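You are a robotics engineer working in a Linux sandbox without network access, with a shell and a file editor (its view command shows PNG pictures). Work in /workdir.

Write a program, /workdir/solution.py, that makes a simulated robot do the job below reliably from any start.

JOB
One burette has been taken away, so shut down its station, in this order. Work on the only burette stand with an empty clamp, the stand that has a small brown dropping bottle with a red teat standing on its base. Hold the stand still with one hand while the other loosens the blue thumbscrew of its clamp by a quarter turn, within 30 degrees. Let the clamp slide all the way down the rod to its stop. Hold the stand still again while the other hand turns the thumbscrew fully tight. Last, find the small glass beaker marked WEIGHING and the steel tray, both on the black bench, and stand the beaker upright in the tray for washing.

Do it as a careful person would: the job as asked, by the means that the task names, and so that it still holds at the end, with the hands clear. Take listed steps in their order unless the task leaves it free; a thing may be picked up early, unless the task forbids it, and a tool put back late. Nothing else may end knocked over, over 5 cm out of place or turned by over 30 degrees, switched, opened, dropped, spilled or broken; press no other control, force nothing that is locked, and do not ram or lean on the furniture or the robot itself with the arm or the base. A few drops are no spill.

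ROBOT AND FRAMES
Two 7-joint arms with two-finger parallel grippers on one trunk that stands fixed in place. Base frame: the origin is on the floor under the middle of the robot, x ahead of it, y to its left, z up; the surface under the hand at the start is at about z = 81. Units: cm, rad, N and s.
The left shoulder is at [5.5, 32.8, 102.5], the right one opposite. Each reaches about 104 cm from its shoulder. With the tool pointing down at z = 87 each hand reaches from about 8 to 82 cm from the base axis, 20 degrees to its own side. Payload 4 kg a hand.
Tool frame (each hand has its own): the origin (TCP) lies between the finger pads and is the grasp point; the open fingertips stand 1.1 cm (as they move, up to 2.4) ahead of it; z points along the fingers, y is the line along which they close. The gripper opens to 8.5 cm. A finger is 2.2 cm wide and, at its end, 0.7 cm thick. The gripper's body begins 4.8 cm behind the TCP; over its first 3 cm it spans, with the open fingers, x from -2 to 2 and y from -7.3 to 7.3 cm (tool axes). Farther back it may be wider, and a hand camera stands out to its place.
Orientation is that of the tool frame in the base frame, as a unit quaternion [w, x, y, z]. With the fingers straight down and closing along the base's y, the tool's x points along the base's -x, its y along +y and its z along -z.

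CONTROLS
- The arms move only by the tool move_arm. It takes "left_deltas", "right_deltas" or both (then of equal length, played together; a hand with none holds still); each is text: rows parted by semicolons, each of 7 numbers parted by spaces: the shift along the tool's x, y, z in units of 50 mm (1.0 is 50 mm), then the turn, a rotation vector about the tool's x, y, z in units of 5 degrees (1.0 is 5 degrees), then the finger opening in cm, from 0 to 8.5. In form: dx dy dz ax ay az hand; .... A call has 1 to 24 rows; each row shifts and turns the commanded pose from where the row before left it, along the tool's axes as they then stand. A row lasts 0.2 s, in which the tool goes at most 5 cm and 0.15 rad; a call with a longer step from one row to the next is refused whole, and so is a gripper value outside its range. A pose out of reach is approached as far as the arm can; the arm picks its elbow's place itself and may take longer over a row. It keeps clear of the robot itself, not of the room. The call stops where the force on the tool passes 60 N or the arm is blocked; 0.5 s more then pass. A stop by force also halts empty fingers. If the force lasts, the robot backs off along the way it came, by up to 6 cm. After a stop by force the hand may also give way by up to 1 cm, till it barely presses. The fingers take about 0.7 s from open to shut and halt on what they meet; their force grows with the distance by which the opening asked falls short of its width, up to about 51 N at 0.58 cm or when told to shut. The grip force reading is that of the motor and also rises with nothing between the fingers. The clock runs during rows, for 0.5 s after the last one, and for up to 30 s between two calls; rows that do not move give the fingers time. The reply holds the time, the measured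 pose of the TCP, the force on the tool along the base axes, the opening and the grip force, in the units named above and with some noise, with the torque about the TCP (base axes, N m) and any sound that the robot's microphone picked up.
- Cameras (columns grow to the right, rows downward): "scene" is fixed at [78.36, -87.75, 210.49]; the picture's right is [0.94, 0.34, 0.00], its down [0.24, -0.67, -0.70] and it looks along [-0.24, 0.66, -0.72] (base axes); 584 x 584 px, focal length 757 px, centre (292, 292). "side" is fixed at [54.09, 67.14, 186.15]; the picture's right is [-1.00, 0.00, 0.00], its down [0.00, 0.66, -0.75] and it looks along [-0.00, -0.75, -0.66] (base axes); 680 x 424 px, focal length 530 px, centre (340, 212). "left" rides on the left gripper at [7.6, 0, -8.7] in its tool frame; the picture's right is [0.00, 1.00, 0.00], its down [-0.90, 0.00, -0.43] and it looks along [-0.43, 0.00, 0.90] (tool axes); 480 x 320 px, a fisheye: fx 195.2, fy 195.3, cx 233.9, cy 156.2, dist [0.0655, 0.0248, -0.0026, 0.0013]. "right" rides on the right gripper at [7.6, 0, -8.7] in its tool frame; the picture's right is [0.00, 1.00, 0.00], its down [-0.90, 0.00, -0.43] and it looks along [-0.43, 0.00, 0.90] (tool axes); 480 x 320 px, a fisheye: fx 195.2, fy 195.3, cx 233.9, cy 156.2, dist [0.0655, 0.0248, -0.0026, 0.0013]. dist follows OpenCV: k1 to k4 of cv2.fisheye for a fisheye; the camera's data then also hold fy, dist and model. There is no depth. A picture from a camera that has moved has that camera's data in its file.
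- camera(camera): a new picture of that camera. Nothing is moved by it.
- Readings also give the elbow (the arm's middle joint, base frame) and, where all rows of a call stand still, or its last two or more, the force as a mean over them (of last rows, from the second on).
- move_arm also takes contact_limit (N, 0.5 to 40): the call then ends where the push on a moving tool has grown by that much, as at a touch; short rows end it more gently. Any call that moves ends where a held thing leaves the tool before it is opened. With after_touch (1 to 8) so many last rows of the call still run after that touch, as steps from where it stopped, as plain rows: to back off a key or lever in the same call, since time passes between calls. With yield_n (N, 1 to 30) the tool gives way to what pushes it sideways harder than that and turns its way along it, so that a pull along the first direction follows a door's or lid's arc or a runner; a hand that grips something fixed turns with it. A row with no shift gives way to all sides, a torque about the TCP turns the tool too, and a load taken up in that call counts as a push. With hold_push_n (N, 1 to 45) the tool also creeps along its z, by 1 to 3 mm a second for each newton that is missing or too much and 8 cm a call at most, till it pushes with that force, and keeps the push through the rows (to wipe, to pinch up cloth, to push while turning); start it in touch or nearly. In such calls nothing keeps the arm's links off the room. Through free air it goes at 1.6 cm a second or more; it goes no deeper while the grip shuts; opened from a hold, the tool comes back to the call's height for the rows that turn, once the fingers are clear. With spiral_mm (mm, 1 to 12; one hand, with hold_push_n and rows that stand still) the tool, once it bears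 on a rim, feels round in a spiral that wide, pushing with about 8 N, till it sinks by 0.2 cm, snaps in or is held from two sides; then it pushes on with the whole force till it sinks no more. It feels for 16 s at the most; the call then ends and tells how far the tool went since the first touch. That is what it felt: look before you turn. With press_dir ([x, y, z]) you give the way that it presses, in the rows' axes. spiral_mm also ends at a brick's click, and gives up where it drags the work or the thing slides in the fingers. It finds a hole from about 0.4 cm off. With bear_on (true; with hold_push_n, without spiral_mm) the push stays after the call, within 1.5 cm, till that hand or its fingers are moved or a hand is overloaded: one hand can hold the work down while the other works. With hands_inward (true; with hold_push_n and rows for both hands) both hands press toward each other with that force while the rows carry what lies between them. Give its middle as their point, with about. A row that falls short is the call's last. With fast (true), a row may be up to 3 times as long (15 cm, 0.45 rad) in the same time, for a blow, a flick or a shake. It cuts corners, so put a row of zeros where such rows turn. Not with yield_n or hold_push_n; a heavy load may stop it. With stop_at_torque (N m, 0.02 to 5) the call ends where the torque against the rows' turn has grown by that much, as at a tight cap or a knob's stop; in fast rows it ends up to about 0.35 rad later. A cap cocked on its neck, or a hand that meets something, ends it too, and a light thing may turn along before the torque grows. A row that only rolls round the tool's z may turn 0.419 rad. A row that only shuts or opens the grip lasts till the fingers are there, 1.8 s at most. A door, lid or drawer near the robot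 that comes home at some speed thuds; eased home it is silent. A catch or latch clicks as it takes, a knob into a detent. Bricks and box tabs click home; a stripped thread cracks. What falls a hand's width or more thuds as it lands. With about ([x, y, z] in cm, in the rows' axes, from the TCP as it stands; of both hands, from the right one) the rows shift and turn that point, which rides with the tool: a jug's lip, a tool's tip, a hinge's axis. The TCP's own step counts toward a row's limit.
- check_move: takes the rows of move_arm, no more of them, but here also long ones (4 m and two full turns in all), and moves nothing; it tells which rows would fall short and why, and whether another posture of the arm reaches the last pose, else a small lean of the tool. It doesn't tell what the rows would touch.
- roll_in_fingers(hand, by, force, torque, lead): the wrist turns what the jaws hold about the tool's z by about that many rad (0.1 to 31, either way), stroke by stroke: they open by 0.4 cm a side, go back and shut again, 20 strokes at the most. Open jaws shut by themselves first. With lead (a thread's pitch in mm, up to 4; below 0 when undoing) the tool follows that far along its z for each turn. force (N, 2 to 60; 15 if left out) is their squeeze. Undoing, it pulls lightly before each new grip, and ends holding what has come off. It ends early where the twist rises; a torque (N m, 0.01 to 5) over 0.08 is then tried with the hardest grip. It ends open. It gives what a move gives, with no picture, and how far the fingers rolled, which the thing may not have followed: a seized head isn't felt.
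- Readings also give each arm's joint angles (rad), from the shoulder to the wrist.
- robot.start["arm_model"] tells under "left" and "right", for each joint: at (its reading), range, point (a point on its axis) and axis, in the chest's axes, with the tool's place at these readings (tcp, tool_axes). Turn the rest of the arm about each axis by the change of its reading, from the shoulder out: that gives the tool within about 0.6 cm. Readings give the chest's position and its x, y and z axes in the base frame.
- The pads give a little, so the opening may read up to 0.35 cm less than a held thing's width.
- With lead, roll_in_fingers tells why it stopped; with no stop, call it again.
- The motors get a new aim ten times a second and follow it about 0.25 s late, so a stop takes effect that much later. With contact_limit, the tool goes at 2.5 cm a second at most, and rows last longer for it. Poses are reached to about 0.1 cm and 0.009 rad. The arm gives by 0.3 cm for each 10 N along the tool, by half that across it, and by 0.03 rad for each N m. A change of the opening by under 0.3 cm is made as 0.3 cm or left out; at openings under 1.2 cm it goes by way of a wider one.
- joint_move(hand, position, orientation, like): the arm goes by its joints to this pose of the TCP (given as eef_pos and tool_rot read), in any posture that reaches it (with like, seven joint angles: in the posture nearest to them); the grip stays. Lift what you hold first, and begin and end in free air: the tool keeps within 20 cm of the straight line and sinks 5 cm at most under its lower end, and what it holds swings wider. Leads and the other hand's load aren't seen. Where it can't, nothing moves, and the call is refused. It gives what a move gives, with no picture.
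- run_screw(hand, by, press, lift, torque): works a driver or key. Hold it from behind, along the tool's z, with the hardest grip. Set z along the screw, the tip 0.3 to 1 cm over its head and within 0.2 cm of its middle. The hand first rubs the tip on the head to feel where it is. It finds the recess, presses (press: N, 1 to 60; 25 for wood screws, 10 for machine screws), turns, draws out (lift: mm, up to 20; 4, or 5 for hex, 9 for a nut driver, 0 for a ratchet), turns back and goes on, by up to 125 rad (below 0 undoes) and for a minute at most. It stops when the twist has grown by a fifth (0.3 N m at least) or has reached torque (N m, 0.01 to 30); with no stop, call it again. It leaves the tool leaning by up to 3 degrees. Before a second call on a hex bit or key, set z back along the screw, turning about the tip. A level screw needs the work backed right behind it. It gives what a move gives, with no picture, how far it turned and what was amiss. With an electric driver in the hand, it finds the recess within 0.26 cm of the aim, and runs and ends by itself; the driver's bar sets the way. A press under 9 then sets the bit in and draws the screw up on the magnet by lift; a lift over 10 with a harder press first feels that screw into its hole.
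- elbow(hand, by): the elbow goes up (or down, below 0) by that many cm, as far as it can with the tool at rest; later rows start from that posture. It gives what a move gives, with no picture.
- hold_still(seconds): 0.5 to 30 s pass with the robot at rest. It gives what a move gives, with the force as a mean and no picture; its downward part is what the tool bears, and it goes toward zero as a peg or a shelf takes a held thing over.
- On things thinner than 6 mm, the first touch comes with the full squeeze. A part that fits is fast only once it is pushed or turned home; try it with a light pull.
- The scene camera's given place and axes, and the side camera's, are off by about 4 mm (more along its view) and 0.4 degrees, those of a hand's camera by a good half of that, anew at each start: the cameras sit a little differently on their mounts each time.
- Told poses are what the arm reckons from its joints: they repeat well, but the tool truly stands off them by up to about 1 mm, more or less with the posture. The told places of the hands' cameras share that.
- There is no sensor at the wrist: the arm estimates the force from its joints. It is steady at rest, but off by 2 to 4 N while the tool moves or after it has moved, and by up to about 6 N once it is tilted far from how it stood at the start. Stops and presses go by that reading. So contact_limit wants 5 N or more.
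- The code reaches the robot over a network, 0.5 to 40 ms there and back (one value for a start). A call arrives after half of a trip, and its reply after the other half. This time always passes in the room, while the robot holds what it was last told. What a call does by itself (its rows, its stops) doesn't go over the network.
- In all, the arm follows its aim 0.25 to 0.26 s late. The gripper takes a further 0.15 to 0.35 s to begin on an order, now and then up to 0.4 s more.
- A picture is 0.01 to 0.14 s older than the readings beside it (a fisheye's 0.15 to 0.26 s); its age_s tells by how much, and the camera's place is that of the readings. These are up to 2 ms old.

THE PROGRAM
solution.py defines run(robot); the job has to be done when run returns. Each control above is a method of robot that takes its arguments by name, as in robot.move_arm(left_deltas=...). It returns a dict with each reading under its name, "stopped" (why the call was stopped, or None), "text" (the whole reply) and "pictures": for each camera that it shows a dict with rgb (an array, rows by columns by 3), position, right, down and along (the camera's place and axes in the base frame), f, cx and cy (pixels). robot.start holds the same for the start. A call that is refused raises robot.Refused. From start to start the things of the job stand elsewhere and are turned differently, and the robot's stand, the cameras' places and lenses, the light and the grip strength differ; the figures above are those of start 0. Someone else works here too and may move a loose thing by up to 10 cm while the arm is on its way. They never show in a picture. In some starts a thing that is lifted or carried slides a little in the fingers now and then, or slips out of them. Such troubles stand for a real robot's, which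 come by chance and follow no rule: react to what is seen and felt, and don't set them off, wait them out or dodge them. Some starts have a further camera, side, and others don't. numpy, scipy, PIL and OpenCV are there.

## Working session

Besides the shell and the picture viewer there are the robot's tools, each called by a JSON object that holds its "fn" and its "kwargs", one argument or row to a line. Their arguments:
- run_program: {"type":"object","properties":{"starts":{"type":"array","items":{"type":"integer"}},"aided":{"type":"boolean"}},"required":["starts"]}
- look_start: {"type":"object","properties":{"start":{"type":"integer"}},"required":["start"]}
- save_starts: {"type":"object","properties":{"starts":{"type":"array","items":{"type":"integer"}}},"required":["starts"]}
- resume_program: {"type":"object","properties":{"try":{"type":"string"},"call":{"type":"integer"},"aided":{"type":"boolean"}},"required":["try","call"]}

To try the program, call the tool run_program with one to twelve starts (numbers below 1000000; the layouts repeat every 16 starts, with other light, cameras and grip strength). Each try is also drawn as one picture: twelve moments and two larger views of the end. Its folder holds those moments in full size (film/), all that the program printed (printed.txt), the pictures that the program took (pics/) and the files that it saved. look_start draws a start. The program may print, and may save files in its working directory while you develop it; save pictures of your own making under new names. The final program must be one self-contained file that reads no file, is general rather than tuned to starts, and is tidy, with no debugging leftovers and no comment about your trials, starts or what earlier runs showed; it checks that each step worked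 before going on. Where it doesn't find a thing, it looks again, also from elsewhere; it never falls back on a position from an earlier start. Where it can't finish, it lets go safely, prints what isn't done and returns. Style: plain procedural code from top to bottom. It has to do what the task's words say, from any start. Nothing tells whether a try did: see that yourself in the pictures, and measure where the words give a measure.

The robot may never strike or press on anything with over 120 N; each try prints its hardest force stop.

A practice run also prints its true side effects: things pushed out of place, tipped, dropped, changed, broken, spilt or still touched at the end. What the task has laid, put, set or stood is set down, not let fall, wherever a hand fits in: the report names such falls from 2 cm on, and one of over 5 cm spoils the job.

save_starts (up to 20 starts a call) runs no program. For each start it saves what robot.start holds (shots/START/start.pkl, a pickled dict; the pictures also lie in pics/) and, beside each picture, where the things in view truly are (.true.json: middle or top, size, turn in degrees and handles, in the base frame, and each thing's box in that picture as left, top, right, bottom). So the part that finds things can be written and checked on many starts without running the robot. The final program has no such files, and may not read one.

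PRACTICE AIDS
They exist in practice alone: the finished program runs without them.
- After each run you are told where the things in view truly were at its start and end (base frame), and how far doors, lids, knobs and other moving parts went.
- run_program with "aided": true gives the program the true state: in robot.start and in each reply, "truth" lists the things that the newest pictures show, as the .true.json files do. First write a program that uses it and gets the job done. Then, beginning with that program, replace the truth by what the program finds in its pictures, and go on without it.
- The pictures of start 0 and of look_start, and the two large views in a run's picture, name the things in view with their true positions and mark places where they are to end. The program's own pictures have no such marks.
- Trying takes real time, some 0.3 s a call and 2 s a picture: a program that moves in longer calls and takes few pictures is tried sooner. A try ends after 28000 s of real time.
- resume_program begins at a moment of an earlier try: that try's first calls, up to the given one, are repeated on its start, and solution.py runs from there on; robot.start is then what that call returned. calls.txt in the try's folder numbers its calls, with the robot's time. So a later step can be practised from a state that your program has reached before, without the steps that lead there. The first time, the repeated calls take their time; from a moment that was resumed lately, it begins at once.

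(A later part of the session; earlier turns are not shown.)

View /workdir/runs/030_start55/film.png

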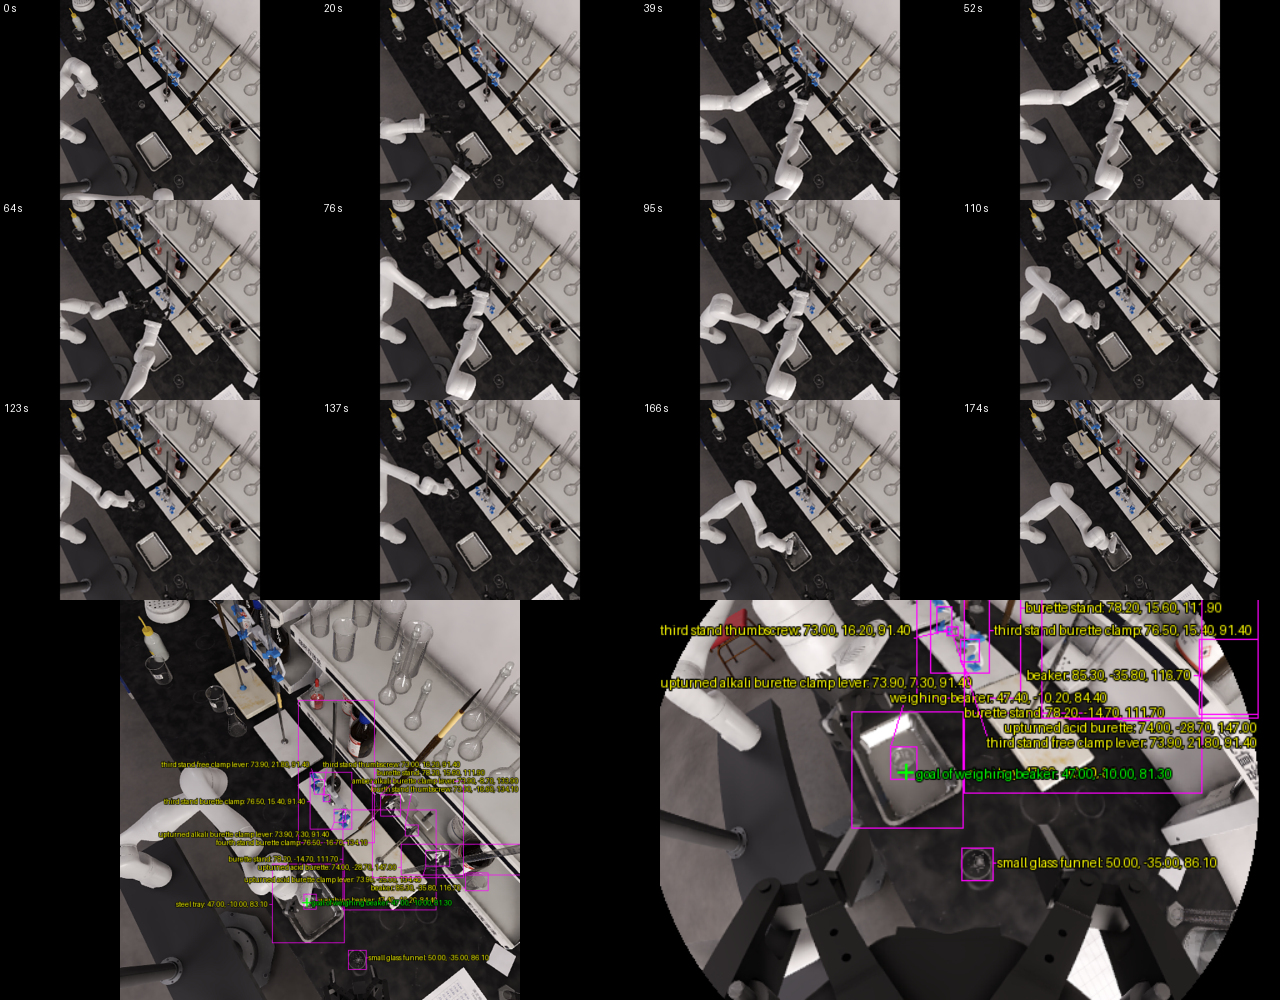

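```bash
cd /workdir && ls runs/030_start53/pics | grep png | tr '\n' ' '; echo; ls runs/030_start55/pics | grep png | tr '\n' ' '; echo;  ls runs/030_start59/pics | grep png | tr '\n' ' '; cat mont.py
```

```text
000_left.png 000_right.png 000_scene.png 000_side.png 004_left.png 008_right.png 010_left.png 013_left.png 015_left.png 018_right.png 024_left.png 026_left.png 041_left.png 043_left.png 045_right.png 051_left.png 054_left.png 065_left.png 075_left.png 077_left.png 079_left.png 083_left.png 085_left.png 087_left.png 094_left.png 100_left.png 102_left.png 104_left.png 110_left.png 112_right.png 116_right.png 121_left.png 
000_left.png 000_right.png 000_scene.png 000_side.png 004_left.png 008_right.png 010_left.png 013_left.png 015_left.png 018_right.png 024_left.png 026_left.png 041_left.png 043_left.png 045_right.png 051_left.png 054_left.png 065_left.png 075_left.png 077_left.png 080_left.png 083_left.png 086_left.png 088_left.png 090_left.png 092_left.png 094_left.png 101_left.png 107_left.png 109_left.png 111_left.png 117_left.png 119_right.png 123_right.png 128_left.png 
000_left.png 000_right.png 000_scene.png 000_side.png 004_left.png 008_right.png 010_left.png 013_left.png 015_left.png 017_right.png 024_left.png 026_left.png 041_left.png 043_left.png 045_right.png 051_left.png 054_left.png 065_left.png 075_left.png 077_left.png 080_left.png 083_left.png 086_left.png 088_left.png 090_left.png 092_left.png 094_left.png 101_left.png 103_right.png 107_right.png 112_left.png import sys,cv2,numpy as np
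# usage: mont.py out scale cols files...
out,sc,cols=sys.argv[1],float(sys.argv[2]),int(sys.argv[3])
ims=[]
for f in sys.argv[4:]:
    crop=None
    if ':' in f:
        f,c=f.split(':'); crop=[int(v) for v in c.split(',')]
    im=cv2.imread(f)
    if crop: im=im[crop[1]:crop[3],crop[0]:crop[2]]
    ims.append(cv2.resize(im,None,fx=sc,fy=sc,interpolation=cv2.INTER_CUBIC if sc>1 else cv2.INTER_AREA))
h=max(i.shape[0] for i in ims); w=max(i.shape[1] for i in ims)
rows=(len(ims)+cols-1)//cols
M=np.zeros((rows*h,cols*w,3),np.uint8)
for k,i in enumerate(ims): M[k//cols*h:k//cols*h+i.shape[0],k%cols*w:k%cols*w+i.shape[1]]=i
cv2.imwrite(out,M)
```

```bash
cd /workdir && R=runs/030_start; python3 mont.py v/a.png 2 3 ${R}53/pics/094_left.png:120,60,360,280 ${R}53/pics/110_left.png:120,60,360,280 ${R}59/pics/101_left.png:120,60,360,280 ${R}55/pics/101_left.png:120,60,360,280 ${R}55/pics/117_left.png:120,60,360,280 ${R}55/pics/128_left.png:120,0,360,220
```

```text
(no output)
```

View /workdir/v/a.png

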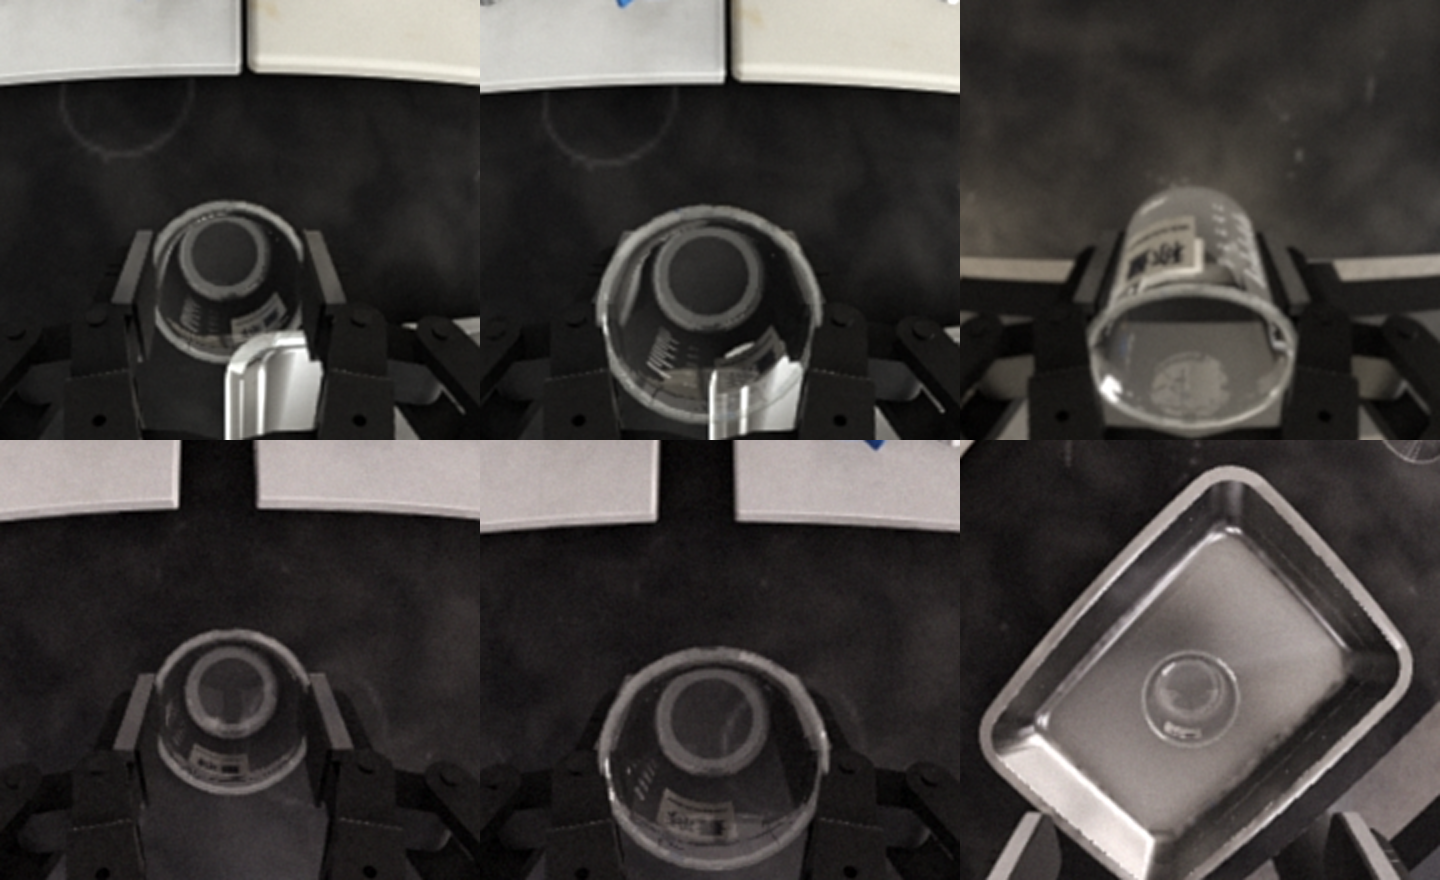

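{"fn": "run_program", "kwargs": {
  "starts": [61,62,63,64,65,66,67,68]
}}

```text
start 61: the program ran to its end; ended at 148 s after 84 calls; force stops 0; side effects: none; picture: runs/031_start61/film.png
truly, at the start (base frame, cm): burette stand middle [68.2, 10.6, 111.9], turned -90.0 degrees; third stand thumbscrew middle [63.0, 12.6, 134.4], turned to 0.0 degrees (shut 0.0, open 180.0); third stand burette clamp middle [66.5, 11.8, 134.4], slid to -0.0 (shut 0.0, open 43.0); weighing beaker middle [54.3, 20.5, 84.0], turned 16.0 degrees; steel tray top [37.0, -15.0, 81.3], turned -90.0 degrees; alkali burette pinch bead middle [64.0, 37.6, 120.5], slid to -0.0 (shut 0.0, open 0.2); small glass funnel middle [40.0, -40.0, 86.1], turned -90.0 degrees; acid burette stopcock middle [61.6, 56.2, 119.9], turned to 0.0 degrees (shut 0.0, open 90.0); upturned acid burette clamp lever middle [63.9, -30.0, 134.4], turned to -0.5 degrees (shut 0.0, open 35.0); fourth stand thumbscrew middle [63.0, -21.6, 134.1], turned to -0.0 degrees (shut 0.0, open 180.0); steel tray middle [37.0, -15.0, 83.1], turned -90.0 degrees; alkali burette clamp lever middle [63.9, 39.2, 136.7], turned to -0.5 degrees (shut 0.0, open 35.0); second stand thumbscrew middle [63.0, 46.3, 136.7], turned to 0.0 degrees (shut 0.0, open 180.0); third stand free clamp lever middle [64.0, 18.1, 134.4], turned to -12.0 degrees (shut 0.0, open 35.0); fourth stand burette clamp middle [66.5, -21.7, 134.1], slid to 0.0 (shut 0.0, open 42.0); beaker middle [75.3, -40.8, 116.7], turned -122.0 degrees
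truly, at the end (base frame, cm): burette stand middle [68.2, 10.6, 111.9], turned -90.0 degrees; third stand thumbscrew middle [63.0, 11.2, 91.4], turned to 0.0 degrees (shut 0.0, open 180.0); third stand burette clamp middle [66.5, 10.4, 91.4], slid to 43.0 (shut 0.0, open 43.0); weighing beaker middle [37.1, -14.8, 84.4], turned -29.0 degrees; steel tray top [37.0, -15.0, 81.3], turned -90.0 degrees; steel tray middle [37.0, -15.0, 83.1], turned -90.0 degrees; small glass funnel middle [40.0, -40.0, 86.1], turned -90.0 degrees; upturned alkali burette clamp lever middle [63.9, 2.3, 91.4], turned to -12.0 degrees (shut 0.0, open 35.0); upturned acid burette clamp lever middle [63.9, -30.0, 134.4], turned to -0.5 degrees (shut 0.0, open 35.0); burette stand middle [68.2, -19.7, 111.7], turned -90.0 degrees; fourth stand thumbscrew middle [63.0, -21.6, 134.1], turned to -0.0 degrees (shut 0.0, open 180.0); fourth stand burette clamp middle [66.5, -21.7, 134.1], slid to 0.0 (shut 0.0, open 42.0); upturned acid burette middle [64.0, -33.7, 147.0], turned 91.0 degrees; beaker middle [75.3, -40.8, 116.7], turned -122.0 degrees; amber alkali burette clamp lever middle [63.9, -13.7, 133.9], turned to -0.5 degrees (shut 0.0, open 35.0); third stand free clamp lever middle [63.9, 16.8, 91.4], turned to -12.0 degrees (shut 0.0, open 35.0)
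truly, parts that move: third stand thumbscrew turns from 0 (shut) to 180 (open) degrees: 0 at the start, 0 to 104.6 on the way, 0 at the end; third stand burette clamp slides from 0 (shut) to 430 (open) mm: -0 at the start, -0 to 430 on the way, 430 at the end; alkali burette pinch bead slides from 0 (shut) to 2 (open) mm: -0 at the start, -0 to -0 on the way, -0 at the end; acid burette stopcock turns from 0 (shut) to 90 (open) degrees: 0 at the start, 0 to 0 on the way, 0 at the end; upturned acid burette clamp lever turns from 0 (shut) to 35 (open) degrees: -0.5 at the start, -0.5 to -0.5 on the way, -0.5 at the end; fourth stand thumbscrew turns from 0 (shut) to 180 (open) degrees: -0 at the start, -0 to -0 on the way, -0 at the end; alkali burette clamp lever turns from 0 (shut) to 35 (open) degrees: -0.5 at the start, -0.5 to -0.5 on the way, -0.5 at the end; second stand thumbscrew turns from 0 (shut) to 180 (open) degrees: 0 at the start, 0 to 0 on the way, 0 at the end
The station is shut down and the beaker stands in the tray.

start 62: the program ran to its end; ended at 149 s after 84 calls; force stops 0; side effects: none; picture: runs/031_start62/film.png
truly, at the start (base frame, cm): burette stand middle [73.2, 15.6, 111.9], turned -90.0 degrees; third stand thumbscrew middle [68.0, 17.6, 134.4], turned to 0.0 degrees (shut 0.0, open 180.0); third stand burette clamp middle [71.5, 16.8, 134.4], slid to -0.0 (shut 0.0, open 43.0); weighing beaker middle [40.5, 7.5, 84.0], turned -36.0 degrees; steel tray top [42.0, -10.0, 81.3], turned -90.0 degrees; small glass funnel middle [45.0, -35.0, 86.1], turned -90.0 degrees; steel tray middle [42.0, -10.0, 83.1], turned -90.0 degrees; upturned acid burette clamp lever middle [68.9, -25.0, 134.4], turned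 to -0.5 degrees (shut 0.0, open 35.0); third stand free clamp lever middle [69.0, 23.1, 134.4], turned to -12.0 degrees (shut 0.0, open 35.0); acid burette stopcock middle [66.6, 61.2, 119.9], turned to 0.0 degrees (shut 0.0, open 90.0); alkali burette clamp lever middle [68.9, 44.2, 136.7], turned to -0.5 degrees (shut 0.0, open 35.0); fourth stand thumbscrew middle [68.0, -16.6, 134.1], turned to -0.0 degrees (shut 0.0, open 180.0); beaker middle [80.3, -35.8, 116.7], turned -122.0 degrees; fourth stand burette clamp middle [71.5, -16.7, 134.1], slid to 0.0 (shut 0.0, open 42.0); dropping bottle middle [81.0, 38.6, 118.0], turned -128.0 degrees; upturned acid burette middle [69.0, -28.7, 147.0], turned 91.0 degrees
truly, at the end (base frame, cm): burette stand middle [73.2, 15.6, 111.9], turned -90.0 degrees; third stand thumbscrew middle [68.0, 16.2, 91.4], turned to 0.2 degrees (shut 0.0, open 180.0); third stand burette clamp middle [71.5, 15.4, 91.4], slid to 43.0 (shut 0.0, open 43.0); weighing beaker middle [42.4, -10.1, 84.4], turned -80.0 degrees; steel tray top [42.0, -10.0, 81.3], turned -90.0 degrees; steel tray middle [42.0, -10.0, 83.1], turned -90.0 degrees; small glass funnel middle [45.0, -35.0, 86.1], turned -90.0 degrees; upturned alkali burette clamp lever middle [69.0, 7.3, 91.4], turned to -12.0 degrees (shut 0.0, open 35.0); upturned acid burette clamp lever middle [68.9, -25.0, 134.4], turned to -0.5 degrees (shut 0.0, open 35.0); burette stand middle [73.2, -14.7, 111.7], turned -90.0 degrees; fourth stand thumbscrew middle [68.0, -16.6, 134.1], turned to -0.0 degrees (shut 0.0, open 180.0); fourth stand burette clamp middle [71.5, -16.7, 134.1], slid to 0.0 (shut 0.0, open 42.0); upturned acid burette middle [69.0, -28.7, 147.0], turned 91.0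 degrees; beaker middle [80.3, -35.8, 116.7], turned -122.0 degrees; amber alkali burette clamp lever middle [68.9, -8.7, 133.9], turned to -0.5 degrees (shut 0.0, open 35.0); third stand free clamp lever middle [68.9, 21.7, 91.4], turned to -12.0 degrees (shut 0.0, open 35.0)
truly, parts that move: third stand thumbscrew turns from 0 (shut) to 180 (open) degrees: 0 at the start, 0 to 104.1 on the way, 0.2 at the end; third stand burette clamp slides from 0 (shut) to 430 (open) mm: -0 at the start, -0 to 430 on the way, 430 at the end; upturned acid burette clamp lever turns from 0 (shut) to 35 (open) degrees: -0.5 at the start, -0.5 to -0.5 on the way, -0.5 at the end; third stand free clamp lever turns from 0 (shut) to 35 (open) degrees: -12 at the start, -12 to -12 on the way, -12 at the end; acid burette stopcock turns from 0 (shut) to 90 (open) degrees: 0 at the start, 0 to 0 on the way, 0 at the end; alkali burette clamp lever turns from 0 (shut) to 35 (open) degrees: -0.5 at the start, -0.5 to -0.5 on the way, -0.5 at the end; fourth stand thumbscrew turns from 0 (shut) to 180 (open) degrees: -0 at the start, -0 to -0 on the way, -0 at the end; fourth stand burette clamp slides from 0 (shut) to 420 (open) mm: 0 at the start, 0 to 0 on the way, 0 at the end
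The station is shut down and the beaker stands in the tray.

start 63: the program ran to its end; ended at 146 s after 84 calls; force stops 0; side effects: none; picture: runs/031_start63/film.png
truly, at the start (base frame, cm): burette stand middle [68.2, 5.6, 111.9], turned -90.0 degrees; third stand thumbscrew middle [63.0, 7.6, 134.4], turned to 0.0 degrees (shut 0.0, open 180.0); third stand burette clamp middle [66.5, 6.8, 134.4], slid to -0.0 (shut 0.0, open 43.0); weighing beaker middle [39.8, 11.8, 84.0], turned -157.0 degrees; steel tray top [37.0, -20.0, 81.3], turned -90.0 degrees; alkali burette pinch bead middle [64.0, 32.6, 120.5], slid to -0.0 (shut 0.0, open 0.2); acid burette stopcock middle [61.6, 51.2, 119.9], turned to 0.0 degrees (shut 0.0, open 90.0); small glass funnel middle [40.0, -45.0, 86.1], turned -90.0 degrees; steel tray middle [37.0, -20.0, 83.1], turned -90.0 degrees; fourth stand thumbscrew middle [63.0, -26.6, 134.1], turned to -0.0 degrees (shut 0.0, open 180.0); upturned acid burette clamp lever middle [63.9, -35.0, 134.4], turned to -0.5 degrees (shut 0.0, open 35.0); alkali burette clamp lever middle [63.9, 34.2, 136.7], turned to -0.5 degrees (shut 0.0, open 35.0); second stand thumbscrew middle [63.0, 41.3, 136.7], turned to 0.0 degrees (shut 0.0, open 180.0); fourth stand burette clamp middle [66.5, -26.7, 134.1], slid to 0.0 (shut 0.0, open 42.0); amber alkali burette clamp lever middle [63.9, -18.7, 133.9], turned to -0.5 degrees (shut 0.0, open 35.0); second stand burette clamp middle [66.5, 41.4, 136.7], slid to 0.0 (shut 0.0, open 45.0)
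truly, at the end (base frame, cm): burette stand middle [68.1, 5.6, 111.9], turned -90.0 degrees; third stand thumbscrew middle [62.9, 6.3, 91.4], turned to 0.1 degrees (shut 0.0, open 180.0); third stand burette clamp middle [66.4, 5.5, 91.4], slid to 43.0 (shut 0.0, open 43.0); weighing beaker middle [37.2, -19.9, 84.4], turned 144.0 degrees; steel tray top [37.0, -20.0, 81.3], turned -90.0 degrees; steel tray middle [37.0, -20.0, 83.1], turned -90.0 degrees; small glass funnel middle [40.0, -45.0, 86.1], turned -90.0 degrees; upturned alkali burette clamp lever middle [63.8, -2.6, 91.4], turned to -12.0 degrees (shut 0.0, open 35.0); upturned acid burette clamp lever middle [63.9, -35.0, 134.4], turned to -0.5 degrees (shut 0.0, open 35.0); burette stand middle [68.2, -24.7, 111.7], turned -90.0 degrees; right cupboard left drawer middle [44.2, -10.7, 63.2], slid to 1.4 (shut 0.0, open 36.0); fourth stand thumbscrew middle [63.0, -26.6, 134.1], turned to -0.0 degrees (shut 0.0, open 180.0); fourth stand burette clamp middle [66.5, -26.7, 134.1], slid to 0.0 (shut 0.0, open 42.0); upturned acid burette middle [64.0, -38.7, 147.0], turned 91.0 degrees; beaker middle [75.3, -45.8, 116.7], turned -122.0 degrees; amber alkali burette clamp lever middle [63.9, -18.7, 133.9], turned to -0.5 degrees (shut 0.0, open 35.0)
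truly, parts that move: third stand thumbscrew turns from 0 (shut) to 180 (open) degrees: 0 at the start, 0 to 104.6 on the way, 0.1 at the end; third stand burette clamp slides from 0 (shut) to 430 (open) mm: -0 at the start, -0 to 430 on the way, 430 at the end; alkali burette pinch bead slides from 0 (shut) to 2 (open) mm: -0 at the start, -0 to -0 on the way, -0 at the end; acid burette stopcock turns from 0 (shut) to 90 (open) degrees: 0 at the start, 0 to 0 on the way, 0 at the end; fourth stand thumbscrew turns from 0 (shut) to 180 (open) degrees: -0 at the start, -0 to -0 on the way, -0 at the end; upturned acid burette clamp lever turns from 0 (shut) to 35 (open) degrees: -0.5 at the start, -0.5 to -0.5 on the way, -0.5 at the end; alkali burette clamp lever turns from 0 (shut) to 35 (open) degrees: -0.5 at the start, -0.5 to -0.5 on the way, -0.5 at the end; second stand thumbscrew turns from 0 (shut) to 180 (open) degrees: 0 at the start, 0 to 0 on the way, 0 at the end
The station is shut down and the beaker stands in the tray.

start 64: the program ran to its end; ended at 147 s after 84 calls; force stops 0; side effects: none; picture: runs/031_start64/film.png
truly, at the start (base frame, cm): burette stand middle [73.2, 5.6, 111.9], turned -90.0 degrees; third stand thumbscrew middle [68.0, 7.6, 134.4], turned to 0.0 degrees (shut 0.0, open 180.0); third stand burette clamp middle [71.5, 6.8, 134.4], slid to -0.0 (shut 0.0, open 43.0); weighing beaker middle [53.6, 3.7, 84.0], turned -66.0 degrees; steel tray top [42.0, -20.0, 81.3], turned -90.0 degrees; small glass funnel middle [45.0, -45.0, 86.1], turned -90.0 degrees; steel tray middle [42.0, -20.0, 83.1], turned -90.0 degrees; acid burette stopcock middle [66.6, 51.2, 119.9], turned to 0.0 degrees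 (shut 0.0, open 90.0); fourth stand thumbscrew middle [68.0, -26.6, 134.1], turned to -0.0 degrees (shut 0.0, open 180.0); upturned acid burette clamp lever middle [68.9, -35.0, 134.4], turned to -0.5 degrees (shut 0.0, open 35.0); alkali burette clamp lever middle [68.9, 34.2, 136.7], turned to -0.5 degrees (shut 0.0, open 35.0); second stand thumbscrew middle [68.0, 41.3, 136.7], turned to 0.0 degrees (shut 0.0, open 180.0); amber alkali burette clamp lever middle [68.9, -18.7, 133.9], turned to -0.5 degrees (shut 0.0, open 35.0); fourth stand burette clamp middle [71.5, -26.7, 134.1], slid to 0.0 (shut 0.0, open 42.0); acid burette clamp lever middle [68.9, 48.8, 136.6], turned to -0.6 degrees (shut 0.0, open 35.0); second stand burette clamp middle [71.5, 41.4, 136.7], slid to 0.0 (shut 0.0, open 45.0)
truly, at the end (base frame, cm): burette stand middle [73.1, 5.6, 111.9], turned -90.0 degrees; third stand thumbscrew middle [67.9, 6.2, 91.4], turned to 0.0 degrees (shut 0.0, open 180.0); third stand burette clamp middle [71.5, 5.4, 91.4], slid to 43.0 (shut 0.0, open 43.0); weighing beaker middle [42.4, -19.9, 84.4], turned -110.0 degrees; steel tray top [42.0, -20.0, 81.3], turned -90.0 degrees; steel tray middle [42.0, -20.0, 83.1], turned -90.0 degrees; small glass funnel middle [45.0, -45.0, 86.1], turned -90.0 degrees; upturned alkali burette clamp lever middle [68.9, -2.7, 91.4], turned to -12.0 degrees (shut 0.0, open 35.0); upturned acid burette clamp lever middle [68.9, -35.0, 134.4], turned to -0.5 degrees (shut 0.0, open 35.0); burette stand middle [73.2, -24.7, 111.7], turned -90.0 degrees; fourth stand thumbscrew middle [68.0, -26.6, 134.1], turned to -0.0 degrees (shut 0.0, open 180.0); fourth stand burette clamp middle [71.5, -26.7, 134.1], slid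 to 0.0 (shut 0.0, open 42.0); upturned acid burette middle [69.0, -38.7, 147.0], turned 91.0 degrees; beaker middle [80.3, -45.8, 116.7], turned -122.0 degrees; amber alkali burette clamp lever middle [68.9, -18.7, 133.9], turned to -0.5 degrees (shut 0.0, open 35.0); third stand free clamp lever middle [68.9, 11.7, 91.4], turned to -12.0 degrees (shut 0.0, open 35.0)
truly, parts that move: third stand thumbscrew turns from 0 (shut) to 180 (open) degrees: 0 at the start, 0 to 104.7 on the way, 0 at the end; third stand burette clamp slides from 0 (shut) to 430 (open) mm: -0 at the start, -0 to 430 on the way, 430 at the end; acid burette stopcock turns from 0 (shut) to 90 (open) degrees: 0 at the start, 0 to 0 on the way, 0 at the end; fourth stand thumbscrew turns from 0 (shut) to 180 (open) degrees: -0 at the start, -0 to -0 on the way, -0 at the end; upturned acid burette clamp lever turns from 0 (shut) to 35 (open) degrees: -0.5 at the start, -0.5 to -0.5 on the way, -0.5 at the end; alkali burette clamp lever turns from 0 (shut) to 35 (open) degrees: -0.5 at the start, -0.5 to -0.5 on the way, -0.5 at the end; second stand thumbscrew turns from 0 (shut) to 180 (open) degrees: 0 at the start, 0 to 0 on the way, 0 at the end; amber alkali burette clamp lever turns from 0 (shut) to 35 (open) degrees: -0.5 at the start, -0.5 to -0.5 on the way, -0.5 at the end
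The station is shut down and the beaker stands in the tray.

start 65: the program ran to its end; ended at 149 s after 84 calls; force stops 0; side effects: none; picture: runs/031_start65/film.png
truly, at the start (base frame, cm): burette stand middle [73.2, 15.6, 111.9], turned -90.0 degrees; third stand thumbscrew middle [68.0, 17.6, 134.4], turned to 0.0 degrees (shut 0.0, open 180.0); third stand burette clamp middle [71.5, 16.8, 134.4], slid to -0.0 (shut 0.0, open 43.0); weighing beaker middle [51.7, 14.8, 84.0], turned -177.0 degrees; steel tray top [42.0, -10.0, 81.3], turned -90.0 degrees; small glass funnel middle [45.0, -35.0, 86.1], turned -90.0 degrees; alkali burette pinch bead middle [69.0, 42.6, 120.5], slid to -0.0 (shut 0.0, open 0.2); steel tray middle [42.0, -10.0, 83.1], turned -90.0 degrees; upturned acid burette clamp lever middle [68.9, -25.0, 134.4], turned to -0.5 degrees (shut 0.0, open 35.0); third stand free clamp lever middle [69.0, 23.1, 134.4], turned to -12.0 degrees (shut 0.0, open 35.0); acid burette stopcock middle [66.6, 61.2, 119.9], turned to 0.0 degrees (shut 0.0, open 90.0); alkali burette clamp lever middle [68.9, 44.2, 136.7], turned to -0.5 degrees (shut 0.0, open 35.0); fourth stand thumbscrew middle [68.0, -16.6, 134.1], turned to -0.0 degrees (shut 0.0, open 180.0); second stand thumbscrew middle [68.0, 51.3, 136.7], turned to 0.0 degrees (shut 0.0, open 180.0); beaker middle [80.3, -35.8, 116.7], turned -122.0 degrees; fourth stand burette clamp middle [71.5, -16.7, 134.1], slid to 0.0 (shut 0.0, open 42.0)
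truly, at the end (base frame, cm): burette stand middle [73.2, 15.6, 111.9], turned -90.0 degrees; third stand thumbscrew middle [68.0, 16.2, 91.4], turned to 0.0 degrees (shut 0.0, open 180.0); third stand burette clamp middle [71.5, 15.4, 91.4], slid to 43.0 (shut 0.0, open 43.0); weighing beaker middle [42.0, -10.0, 84.4], turned 137.0 degrees; steel tray top [42.0, -10.0, 81.3], turned -90.0 degrees; steel tray middle [42.0, -10.0, 83.1], turned -90.0 degrees; small glass funnel middle [45.0, -35.0, 86.1], turned -90.0 degrees; upturned alkali burette clamp lever middle [68.9, 7.3, 91.4], turned to -12.0 degrees (shut 0.0, open 35.0); upturned acid burette clamp lever middle [68.9, -25.0, 134.4], turned to -0.5 degrees (shut 0.0, open 35.0); burette stand middle [73.2, -14.7, 111.7], turned -90.0 degrees; right cupboard left drawer middle [49.2, -0.7, 63.2], slid to 1.4 (shut 0.0, open 36.0); fourth stand thumbscrew middle [68.0, -16.6, 134.1], turned to -0.0 degrees (shut 0.0, open 180.0); fourth stand burette clamp middle [71.5, -16.7, 134.1], slid to 0.0 (shut 0.0, open 42.0); upturned acid burette middle [69.0, -28.7, 147.0], turned 91.0 degrees; beaker middle [80.3, -35.8, 116.7], turned -122.0 degrees; third stand free clamp lever middle [68.9, 21.8, 91.4], turned to -12.0 degrees (shut 0.0, open 35.0)
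truly, parts that move: third stand thumbscrew turns from 0 (shut) to 180 (open) degrees: 0 at the start, 0 to 103.9 on the way, 0 at the end; third stand burette clamp slides from 0 (shut) to 430 (open) mm: -0 at the start, -0 to 430 on the way, 430 at the end; alkali burette pinch bead slides from 0 (shut) to 2 (open) mm: -0 at the start, -0 to -0 on the way, -0 at the end; upturned acid burette clamp lever turns from 0 (shut) to 35 (open) degrees: -0.5 at the start, -0.5 to -0.5 on the way, -0.5 at the end; third stand free clamp lever turns from 0 (shut) to 35 (open) degrees: -12 at the start, -12 to -12 on the way, -12 at the end; acid burette stopcock turns from 0 (shut) to 90 (open) degrees: 0 at the start, 0 to 0 on the way, 0 at the end; alkali burette clamp lever turns from 0 (shut) to 35 (open) degrees: -0.5 at the start, -0.5 to -0.5 on the way, -0.5 at the end; fourth stand thumbscrew turns from 0 (shut) to 180 (open) degrees: -0 at the start, -0 to -0 on the way, -0 at the end
The station is shut down and the beaker stands in the tray.

start 66: the program ran to its end; ended at 148 s after 84 calls; force stops 0; side effects: none; picture: runs/031_start66/film.png
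truly, at the start (base frame, cm): burette stand middle [73.2, 5.6, 111.9], turned -90.0 degrees; third stand thumbscrew middle [68.0, 7.6, 134.4], turned to 0.0 degrees (shut 0.0, open 180.0); third stand burette clamp middle [71.5, 6.8, 134.4], slid to -0.0 (shut 0.0, open 43.0); weighing beaker middle [32.2, 14.6, 84.0], turned -149.0 degrees; steel tray top [42.0, -20.0, 81.3], turned -90.0 degrees; alkali burette pinch bead middle [69.0, 32.6, 120.5], slid to -0.0 (shut 0.0, open 0.2); small glass funnel middle [45.0, -45.0, 86.1], turned -90.0 degrees; steel tray middle [42.0, -20.0, 83.1], turned -90.0 degrees; fourth stand thumbscrew middle [68.0, -26.6, 134.1], turned to -0.0 degrees (shut 0.0, open 180.0); upturned acid burette clamp lever middle [68.9, -35.0, 134.4], turned to -0.5 degrees (shut 0.0, open 35.0); alkali burette clamp lever middle [68.9, 34.2, 136.7], turned to -0.5 degrees (shut 0.0, open 35.0); amber alkali burette clamp lever middle [68.9, -18.7, 133.9], turned to -0.5 degrees (shut 0.0, open 35.0); fourth stand burette clamp middle [71.5, -26.7, 134.1], slid to 0.0 (shut 0.0, open 42.0); acid burette clamp lever middle [68.9, 48.8, 136.6], turned to -0.6 degrees (shut 0.0, open 35.0); second stand burette clamp middle [71.5, 41.4, 136.7], slid to 0.0 (shut 0.0, open 45.0); amber alkali burette middle [69.0, -17.9, 139.9], turned 89.0 degrees
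truly, at the end (base frame, cm): burette stand middle [73.2, 5.6, 111.9], turned -90.0 degrees; third stand thumbscrew middle [68.0, 6.2, 91.4], turned to 0.0 degrees (shut 0.0, open 180.0); third stand burette clamp middle [71.5, 5.4, 91.4], slid to 43.0 (shut 0.0, open 43.0); weighing beaker middle [42.3, -20.1, 84.4], turned 107.0 degrees; steel tray top [42.0, -20.0, 81.3], turned -90.0 degrees; steel tray middle [42.0, -20.0, 83.1], turned -90.0 degrees; small glass funnel middle [45.0, -45.0, 86.1], turned -90.0 degrees; upturned alkali burette clamp lever middle [68.9, -2.7, 91.4], turned to -12.0 degrees (shut 0.0, open 35.0); upturned acid burette clamp lever middle [68.9, -35.0, 134.4], turned to -0.5 degrees (shut 0.0, open 35.0); burette stand middle [73.2, -24.7, 111.7], turned -90.0 degrees; fourth stand thumbscrew middle [68.0, -26.6, 134.1], turned to -0.0 degrees (shut 0.0, open 180.0); fourth stand burette clamp middle [71.5, -26.7, 134.1], slid to 0.0 (shut 0.0, open 42.0); upturned acid burette middle [69.0, -38.7, 147.0], turned 91.0 degrees; beaker middle [80.3, -45.8, 116.7], turned -122.0 degrees; amber alkali burette clamp lever middle [68.9, -18.7, 133.9], turned to -0.5 degrees (shut 0.0, open 35.0); third stand free clamp lever middle [68.9, 11.7, 91.4], turned to -12.0 degrees (shut 0.0, open 35.0)
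truly, parts that move: third stand thumbscrew turns from 0 (shut) to 180 (open) degrees: 0 at the start, 0 to 104.9 on the way, 0 at the end; third stand burette clamp slides from 0 (shut) to 430 (open) mm: -0 at the start, -0 to 430 on the way, 430 at the end; alkali burette pinch bead slides from 0 (shut) to 2 (open) mm: -0 at the start, -0 to -0 on the way, -0 at the end; fourth stand thumbscrew turns from 0 (shut) to 180 (open) degrees: -0 at the start, -0 to -0 on the way, -0 at the end; upturned acid burette clamp lever turns from 0 (shut) to 35 (open) degrees: -0.5 at the start, -0.5 to -0.5 on the way, -0.5 at the end; alkali burette clamp lever turns from 0 (shut) to 35 (open) degrees: -0.5 at the start, -0.5 to -0.5 on the way, -0.5 at the end; amber alkali burette clamp lever turns from 0 (shut) to 35 (open) degrees: -0.5 at the start, -0.5 to -0.5 on the way, -0.5 at the end; fourth stand burette clamp slides from 0 (shut) to 420 (open) mm: 0 at the start, 0 to 0 on the way, 0 at the end
The station is shut down and the beaker stands in the tray.

start 67: the program ran to its end; ended at 148 s after 84 calls; force stops 0; side effects: none; picture: runs/031_start67/film.png
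truly, at the start (base frame, cm): burette stand middle [78.2, 15.6, 111.9], turned -90.0 degrees; third stand thumbscrew middle [73.0, 17.6, 134.4], turned to 0.0 degrees (shut 0.0, open 180.0); third stand burette clamp middle [76.5, 16.8, 134.4], slid to -0.0 (shut 0.0, open 43.0); weighing beaker middle [46.6, 22.0, 84.0], turned 76.0 degrees; steel tray top [47.0, -10.0, 81.3], turned -90.0 degrees; small glass funnel middle [50.0, -35.0, 86.1], turned -90.0 degrees; alkali burette pinch bead middle [74.0, 42.6, 120.5], slid to -0.0 (shut 0.0, open 0.2); steel tray middle [47.0, -10.0, 83.1], turned -90.0 degrees; upturned acid burette clamp lever middle [73.9, -25.0, 134.4], turned to -0.5 degrees (shut 0.0, open 35.0); third stand free clamp lever middle [74.0, 23.1, 134.4], turned to -12.0 degrees (shut 0.0, open 35.0); acid burette stopcock middle [71.6, 61.2, 119.9], turned to 0.0 degrees (shut 0.0, open 90.0); fourth stand thumbscrew middle [73.0, -16.6, 134.1], turned to -0.0 degrees (shut 0.0, open 180.0); alkali burette clamp lever middle [73.9, 44.2, 136.7], turned to -0.5 degrees (shut 0.0, open 35.0)
truly, at the end (base frame, cm): burette stand middle [78.2, 15.6, 111.9], turned -90.0 degrees; third stand thumbscrew middle [73.0, 16.2, 91.4], turned to 0.0 degrees (shut 0.0, open 180.0); third stand burette clamp middle [76.5, 15.4, 91.4], slid to 43.0 (shut 0.0, open 43.0); weighing beaker middle [47.1, -10.2, 84.4], turned 30.0 degrees; steel tray top [47.0, -10.0, 81.3], turned -90.0 degrees; steel tray middle [47.0, -10.0, 83.1], turned -90.0 degrees; small glass funnel middle [50.0, -35.0, 86.1], turned -90.0 degrees; upturned alkali burette clamp lever middle [73.9, 7.3, 91.4], turned to -12.0 degrees (shut 0.0, open 35.0); upturned acid burette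 clamp lever middle [73.9, -25.0, 134.4], turned to -0.5 degrees (shut 0.0, open 35.0); burette stand middle [78.2, -14.7, 111.7], turned -90.0 degrees; right cupboard left drawer middle [54.2, -0.7, 63.2], slid to 1.4 (shut 0.0, open 36.0); fourth stand thumbscrew middle [73.0, -16.6, 134.1], turned to -0.0 degrees (shut 0.0, open 180.0); fourth stand burette clamp middle [76.5, -16.7, 134.1], slid to 0.0 (shut 0.0, open 42.0); upturned acid burette middle [74.0, -28.7, 147.0], turned 91.0 degrees; beaker middle [85.3, -35.8, 116.7], turned -122.0 degrees; amber alkali burette clamp lever middle [73.9, -8.7, 133.9], turned to -0.5 degrees (shut 0.0, open 35.0)
truly, parts that move: third stand thumbscrew turns from 0 (shut) to 180 (open) degrees: 0 at the start, 0 to 103.8 on the way, 0 at the end; third stand burette clamp slides from 0 (shut) to 430 (open) mm: -0 at the start, -0 to 430 on the way, 430 at the end; alkali burette pinch bead slides from 0 (shut) to 2 (open) mm: -0 at the start, -0 to -0 on the way, -0 at the end; upturned acid burette clamp lever turns from 0 (shut) to 35 (open) degrees: -0.5 at the start, -0.5 to -0.5 on the way, -0.5 at the end; third stand free clamp lever turns from 0 (shut) to 35 (open) degrees: -12 at the start, -12 to -12 on the way, -12 at the end; acid burette stopcock turns from 0 (shut) to 90 (open) degrees: 0 at the start, 0 to 0 on the way, 0 at the end; fourth stand thumbscrew turns from 0 (shut) to 180 (open) degrees: -0 at the start, -0 to -0 on the way, -0 at the end; alkali burette clamp lever turns from 0 (shut) to 35 (open) degrees: -0.5 at the start, -0.5 to -0.5 on the way, -0.5 at the end
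The station is shut down and the beaker stands in the tray.

start 68: the program ran to its end; ended at 155 s after 90 calls; force stops 0; side effects: none; picture: runs/031_start68/film.png
truly, at the start (base frame, cm): burette stand middle [73.2, 15.6, 111.9], turned -90.0 degrees; third stand thumbscrew middle [68.0, 17.6, 134.4], turned to 0.0 degrees (shut 0.0, open 180.0); third stand burette clamp middle [71.5, 16.8, 134.4], slid to -0.0 (shut 0.0, open 43.0); weighing beaker middle [35.4, 18.0, 84.0], turned 78.0 degrees; steel tray top [42.0, -10.0, 81.3], turned -90.0 degrees; small glass funnel middle [45.0, -35.0, 86.1], turned -90.0 degrees; steel tray middle [42.0, -10.0, 83.1], turned -90.0 degrees; upturned acid burette clamp lever middle [68.9, -25.0, 134.4], turned to -0.5 degrees (shut 0.0, open 35.0); third stand free clamp lever middle [69.0, 23.1, 134.4], turned to -12.0 degrees (shut 0.0, open 35.0); acid burette stopcock middle [66.6, 61.2, 119.9], turned to 0.0 degrees (shut 0.0, open 90.0); alkali burette clamp lever middle [68.9, 44.2, 136.7], turned to -0.5 degrees (shut 0.0, open 35.0); fourth stand thumbscrew middle [68.0, -16.6, 134.1], turned to -0.0 degrees (shut 0.0, open 180.0); second stand thumbscrew middle [68.0, 51.3, 136.7], turned to 0.0 degrees (shut 0.0, open 180.0); beaker middle [80.3, -35.8, 116.7], turned -122.0 degrees; fourth stand burette clamp middle [71.5, -16.7, 134.1], slid to 0.0 (shut 0.0, open 42.0); dropping bottle middle [81.0, 38.6, 118.0], turned -128.0 degrees
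truly, at the end (base frame, cm): burette stand middle [73.2, 15.6, 111.9], turned -90.0 degrees; third stand thumbscrew middle [68.0, 16.2, 91.4], turned to 0.0 degrees (shut 0.0, open 180.0); third stand burette clamp middle [71.5, 15.4, 91.4], slid to 43.0 (shut 0.0, open 43.0); weighing beaker middle [41.9, -9.9, 84.4], turned 18.0 degrees; steel tray top [42.0, -10.0, 81.3], turned -90.0 degrees; steel tray middle [42.0, -10.0, 83.1], turned -90.0 degrees; small glass funnel middle [45.0, -35.0, 86.1], turned -90.0 degrees; upturned alkali burette clamp lever middle [68.9, 7.3, 91.4], turned to -12.0 degrees (shut 0.0, open 35.0); upturned acid burette clamp lever middle [68.9, -25.0, 134.4], turned to -0.5 degrees (shut 0.0, open 35.0); burette stand middle [73.2, -14.7, 111.7], turned -90.0 degrees; right cupboard left drawer middle [49.2, -0.7, 63.2], slid to 1.4 (shut 0.0, open 36.0); fourth stand thumbscrew middle [68.0, -16.6, 134.1], turned to -0.0 degrees (shut 0.0, open 180.0); fourth stand burette clamp middle [71.5, -16.7, 134.1], slid to 0.0 (shut 0.0, open 42.0); upturned acid burette middle [69.0, -28.7, 147.0], turned 91.0 degrees; beaker middle [80.3, -35.8, 116.7], turned -122.0 degrees; amber alkali burette clamp lever middle [68.9, -8.7, 133.9], turned to -0.5 degrees (shut 0.0, open 35.0)
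truly, parts that move: third stand thumbscrew turns from 0 (shut) to 180 (open) degrees: 0 at the start, 0 to 104.1 on the way, 0 at the end; third stand burette clamp slides from 0 (shut) to 430 (open) mm: -0 at the start, -0 to 430 on the way, 430 at the end; upturned acid burette clamp lever turns from 0 (shut) to 35 (open) degrees: -0.5 at the start, -0.5 to -0.5 on the way, -0.5 at the end; third stand free clamp lever turns from 0 (shut) to 35 (open) degrees: -12 at the start, -12 to -12 on the way, -12 at the end; acid burette stopcock turns from 0 (shut) to 90 (open) degrees: 0 at the start, 0 to 0 on the way, 0 at the end; alkali burette clamp lever turns from 0 (shut) to 35 (open) degrees: -0.5 at the start, -0.5 to -0.5 on the way, -0.5 at the end; fourth stand thumbscrew turns from 0 (shut) to 180 (open) degrees: -0 at the start, -0 to -0 on the way, -0 at the end; second stand thumbscrew turns from 0 (shut) to 180 (open) degrees: 0 at the start, 0 to 0 on the way, 0 at the end
The station is shut down and the beaker stands in the tray.
```

```bash
cd /workdir; F=""; for d in runs/030_* runs/031_*; do F="$F $d/pics/$(ls $d/pics | grep 'left.png' | tail -1):130,0,350,200"; done; python3 mont.py v/a.png 1.5 4 $F
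python3 - <<'E'
import glob,json,numpy as np,cv2
exec(open('/workdir/solution.py').read())
for d in sorted(glob.glob('/workdir/runs/03[01]_*')):
    fs=sorted(glob.glob(d+'/pics/*_left.json')); rs=sorted(glob.glob(d+'/pics/*_right.json'))
    print(d[-7:], len(fs), 'left pics;', open(d+'/printed.txt').read().strip(), '| same file:', open(d+'/solution.py').read()==open('/workdir/solution.py').read())
E
grep -n "open(\|pickle\|truth\|import" solution.py
```

```text
start53 24 left pics; The station is shut down and the beaker stands in the tray. | same file: True
start54 22 left pics; The station is shut down and the beaker stands in the tray. | same file: True
start55 27 left pics; The station is shut down and the beaker stands in the tray. | same file: True
start56 20 left pics; The station is shut down and the beaker stands in the tray. | same file: True
start57 20 left pics; The station is shut down and the beaker stands in the tray. | same file: True
start58 20 left pics; The station is shut down and the beaker stands in the tray. | same file: True
start59 23 left pics; The station is shut down and the beaker stands in the tray. | same file: True
start60 20 left pics; The station is shut down and the beaker stands in the tray. | same file: True
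start61 20 left pics; The station is shut down and the beaker stands in the tray. | same file: True
start62 20 left pics; The station is shut down and the beaker stands in the tray. | same file: True
start63 20 left pics; The station is shut down and the beaker stands in the tray. | same file: True
start64 20 left pics; The station is shut down and the beaker stands in the tray. | same file: True
start65 20 left pics; The station is shut down and the beaker stands in the tray. | same file: True
start66 20 left pics; The station is shut down and the beaker stands in the tray. | same file: True
start67 20 left pics; The station is shut down and the beaker stands in the tray. | same file: True
start68 23 left pics; The station is shut down and the beaker stands in the tray. | same file: True
6:import cv2
7:import numpy as np
8:from scipy.spatial.transform import Rotation
```

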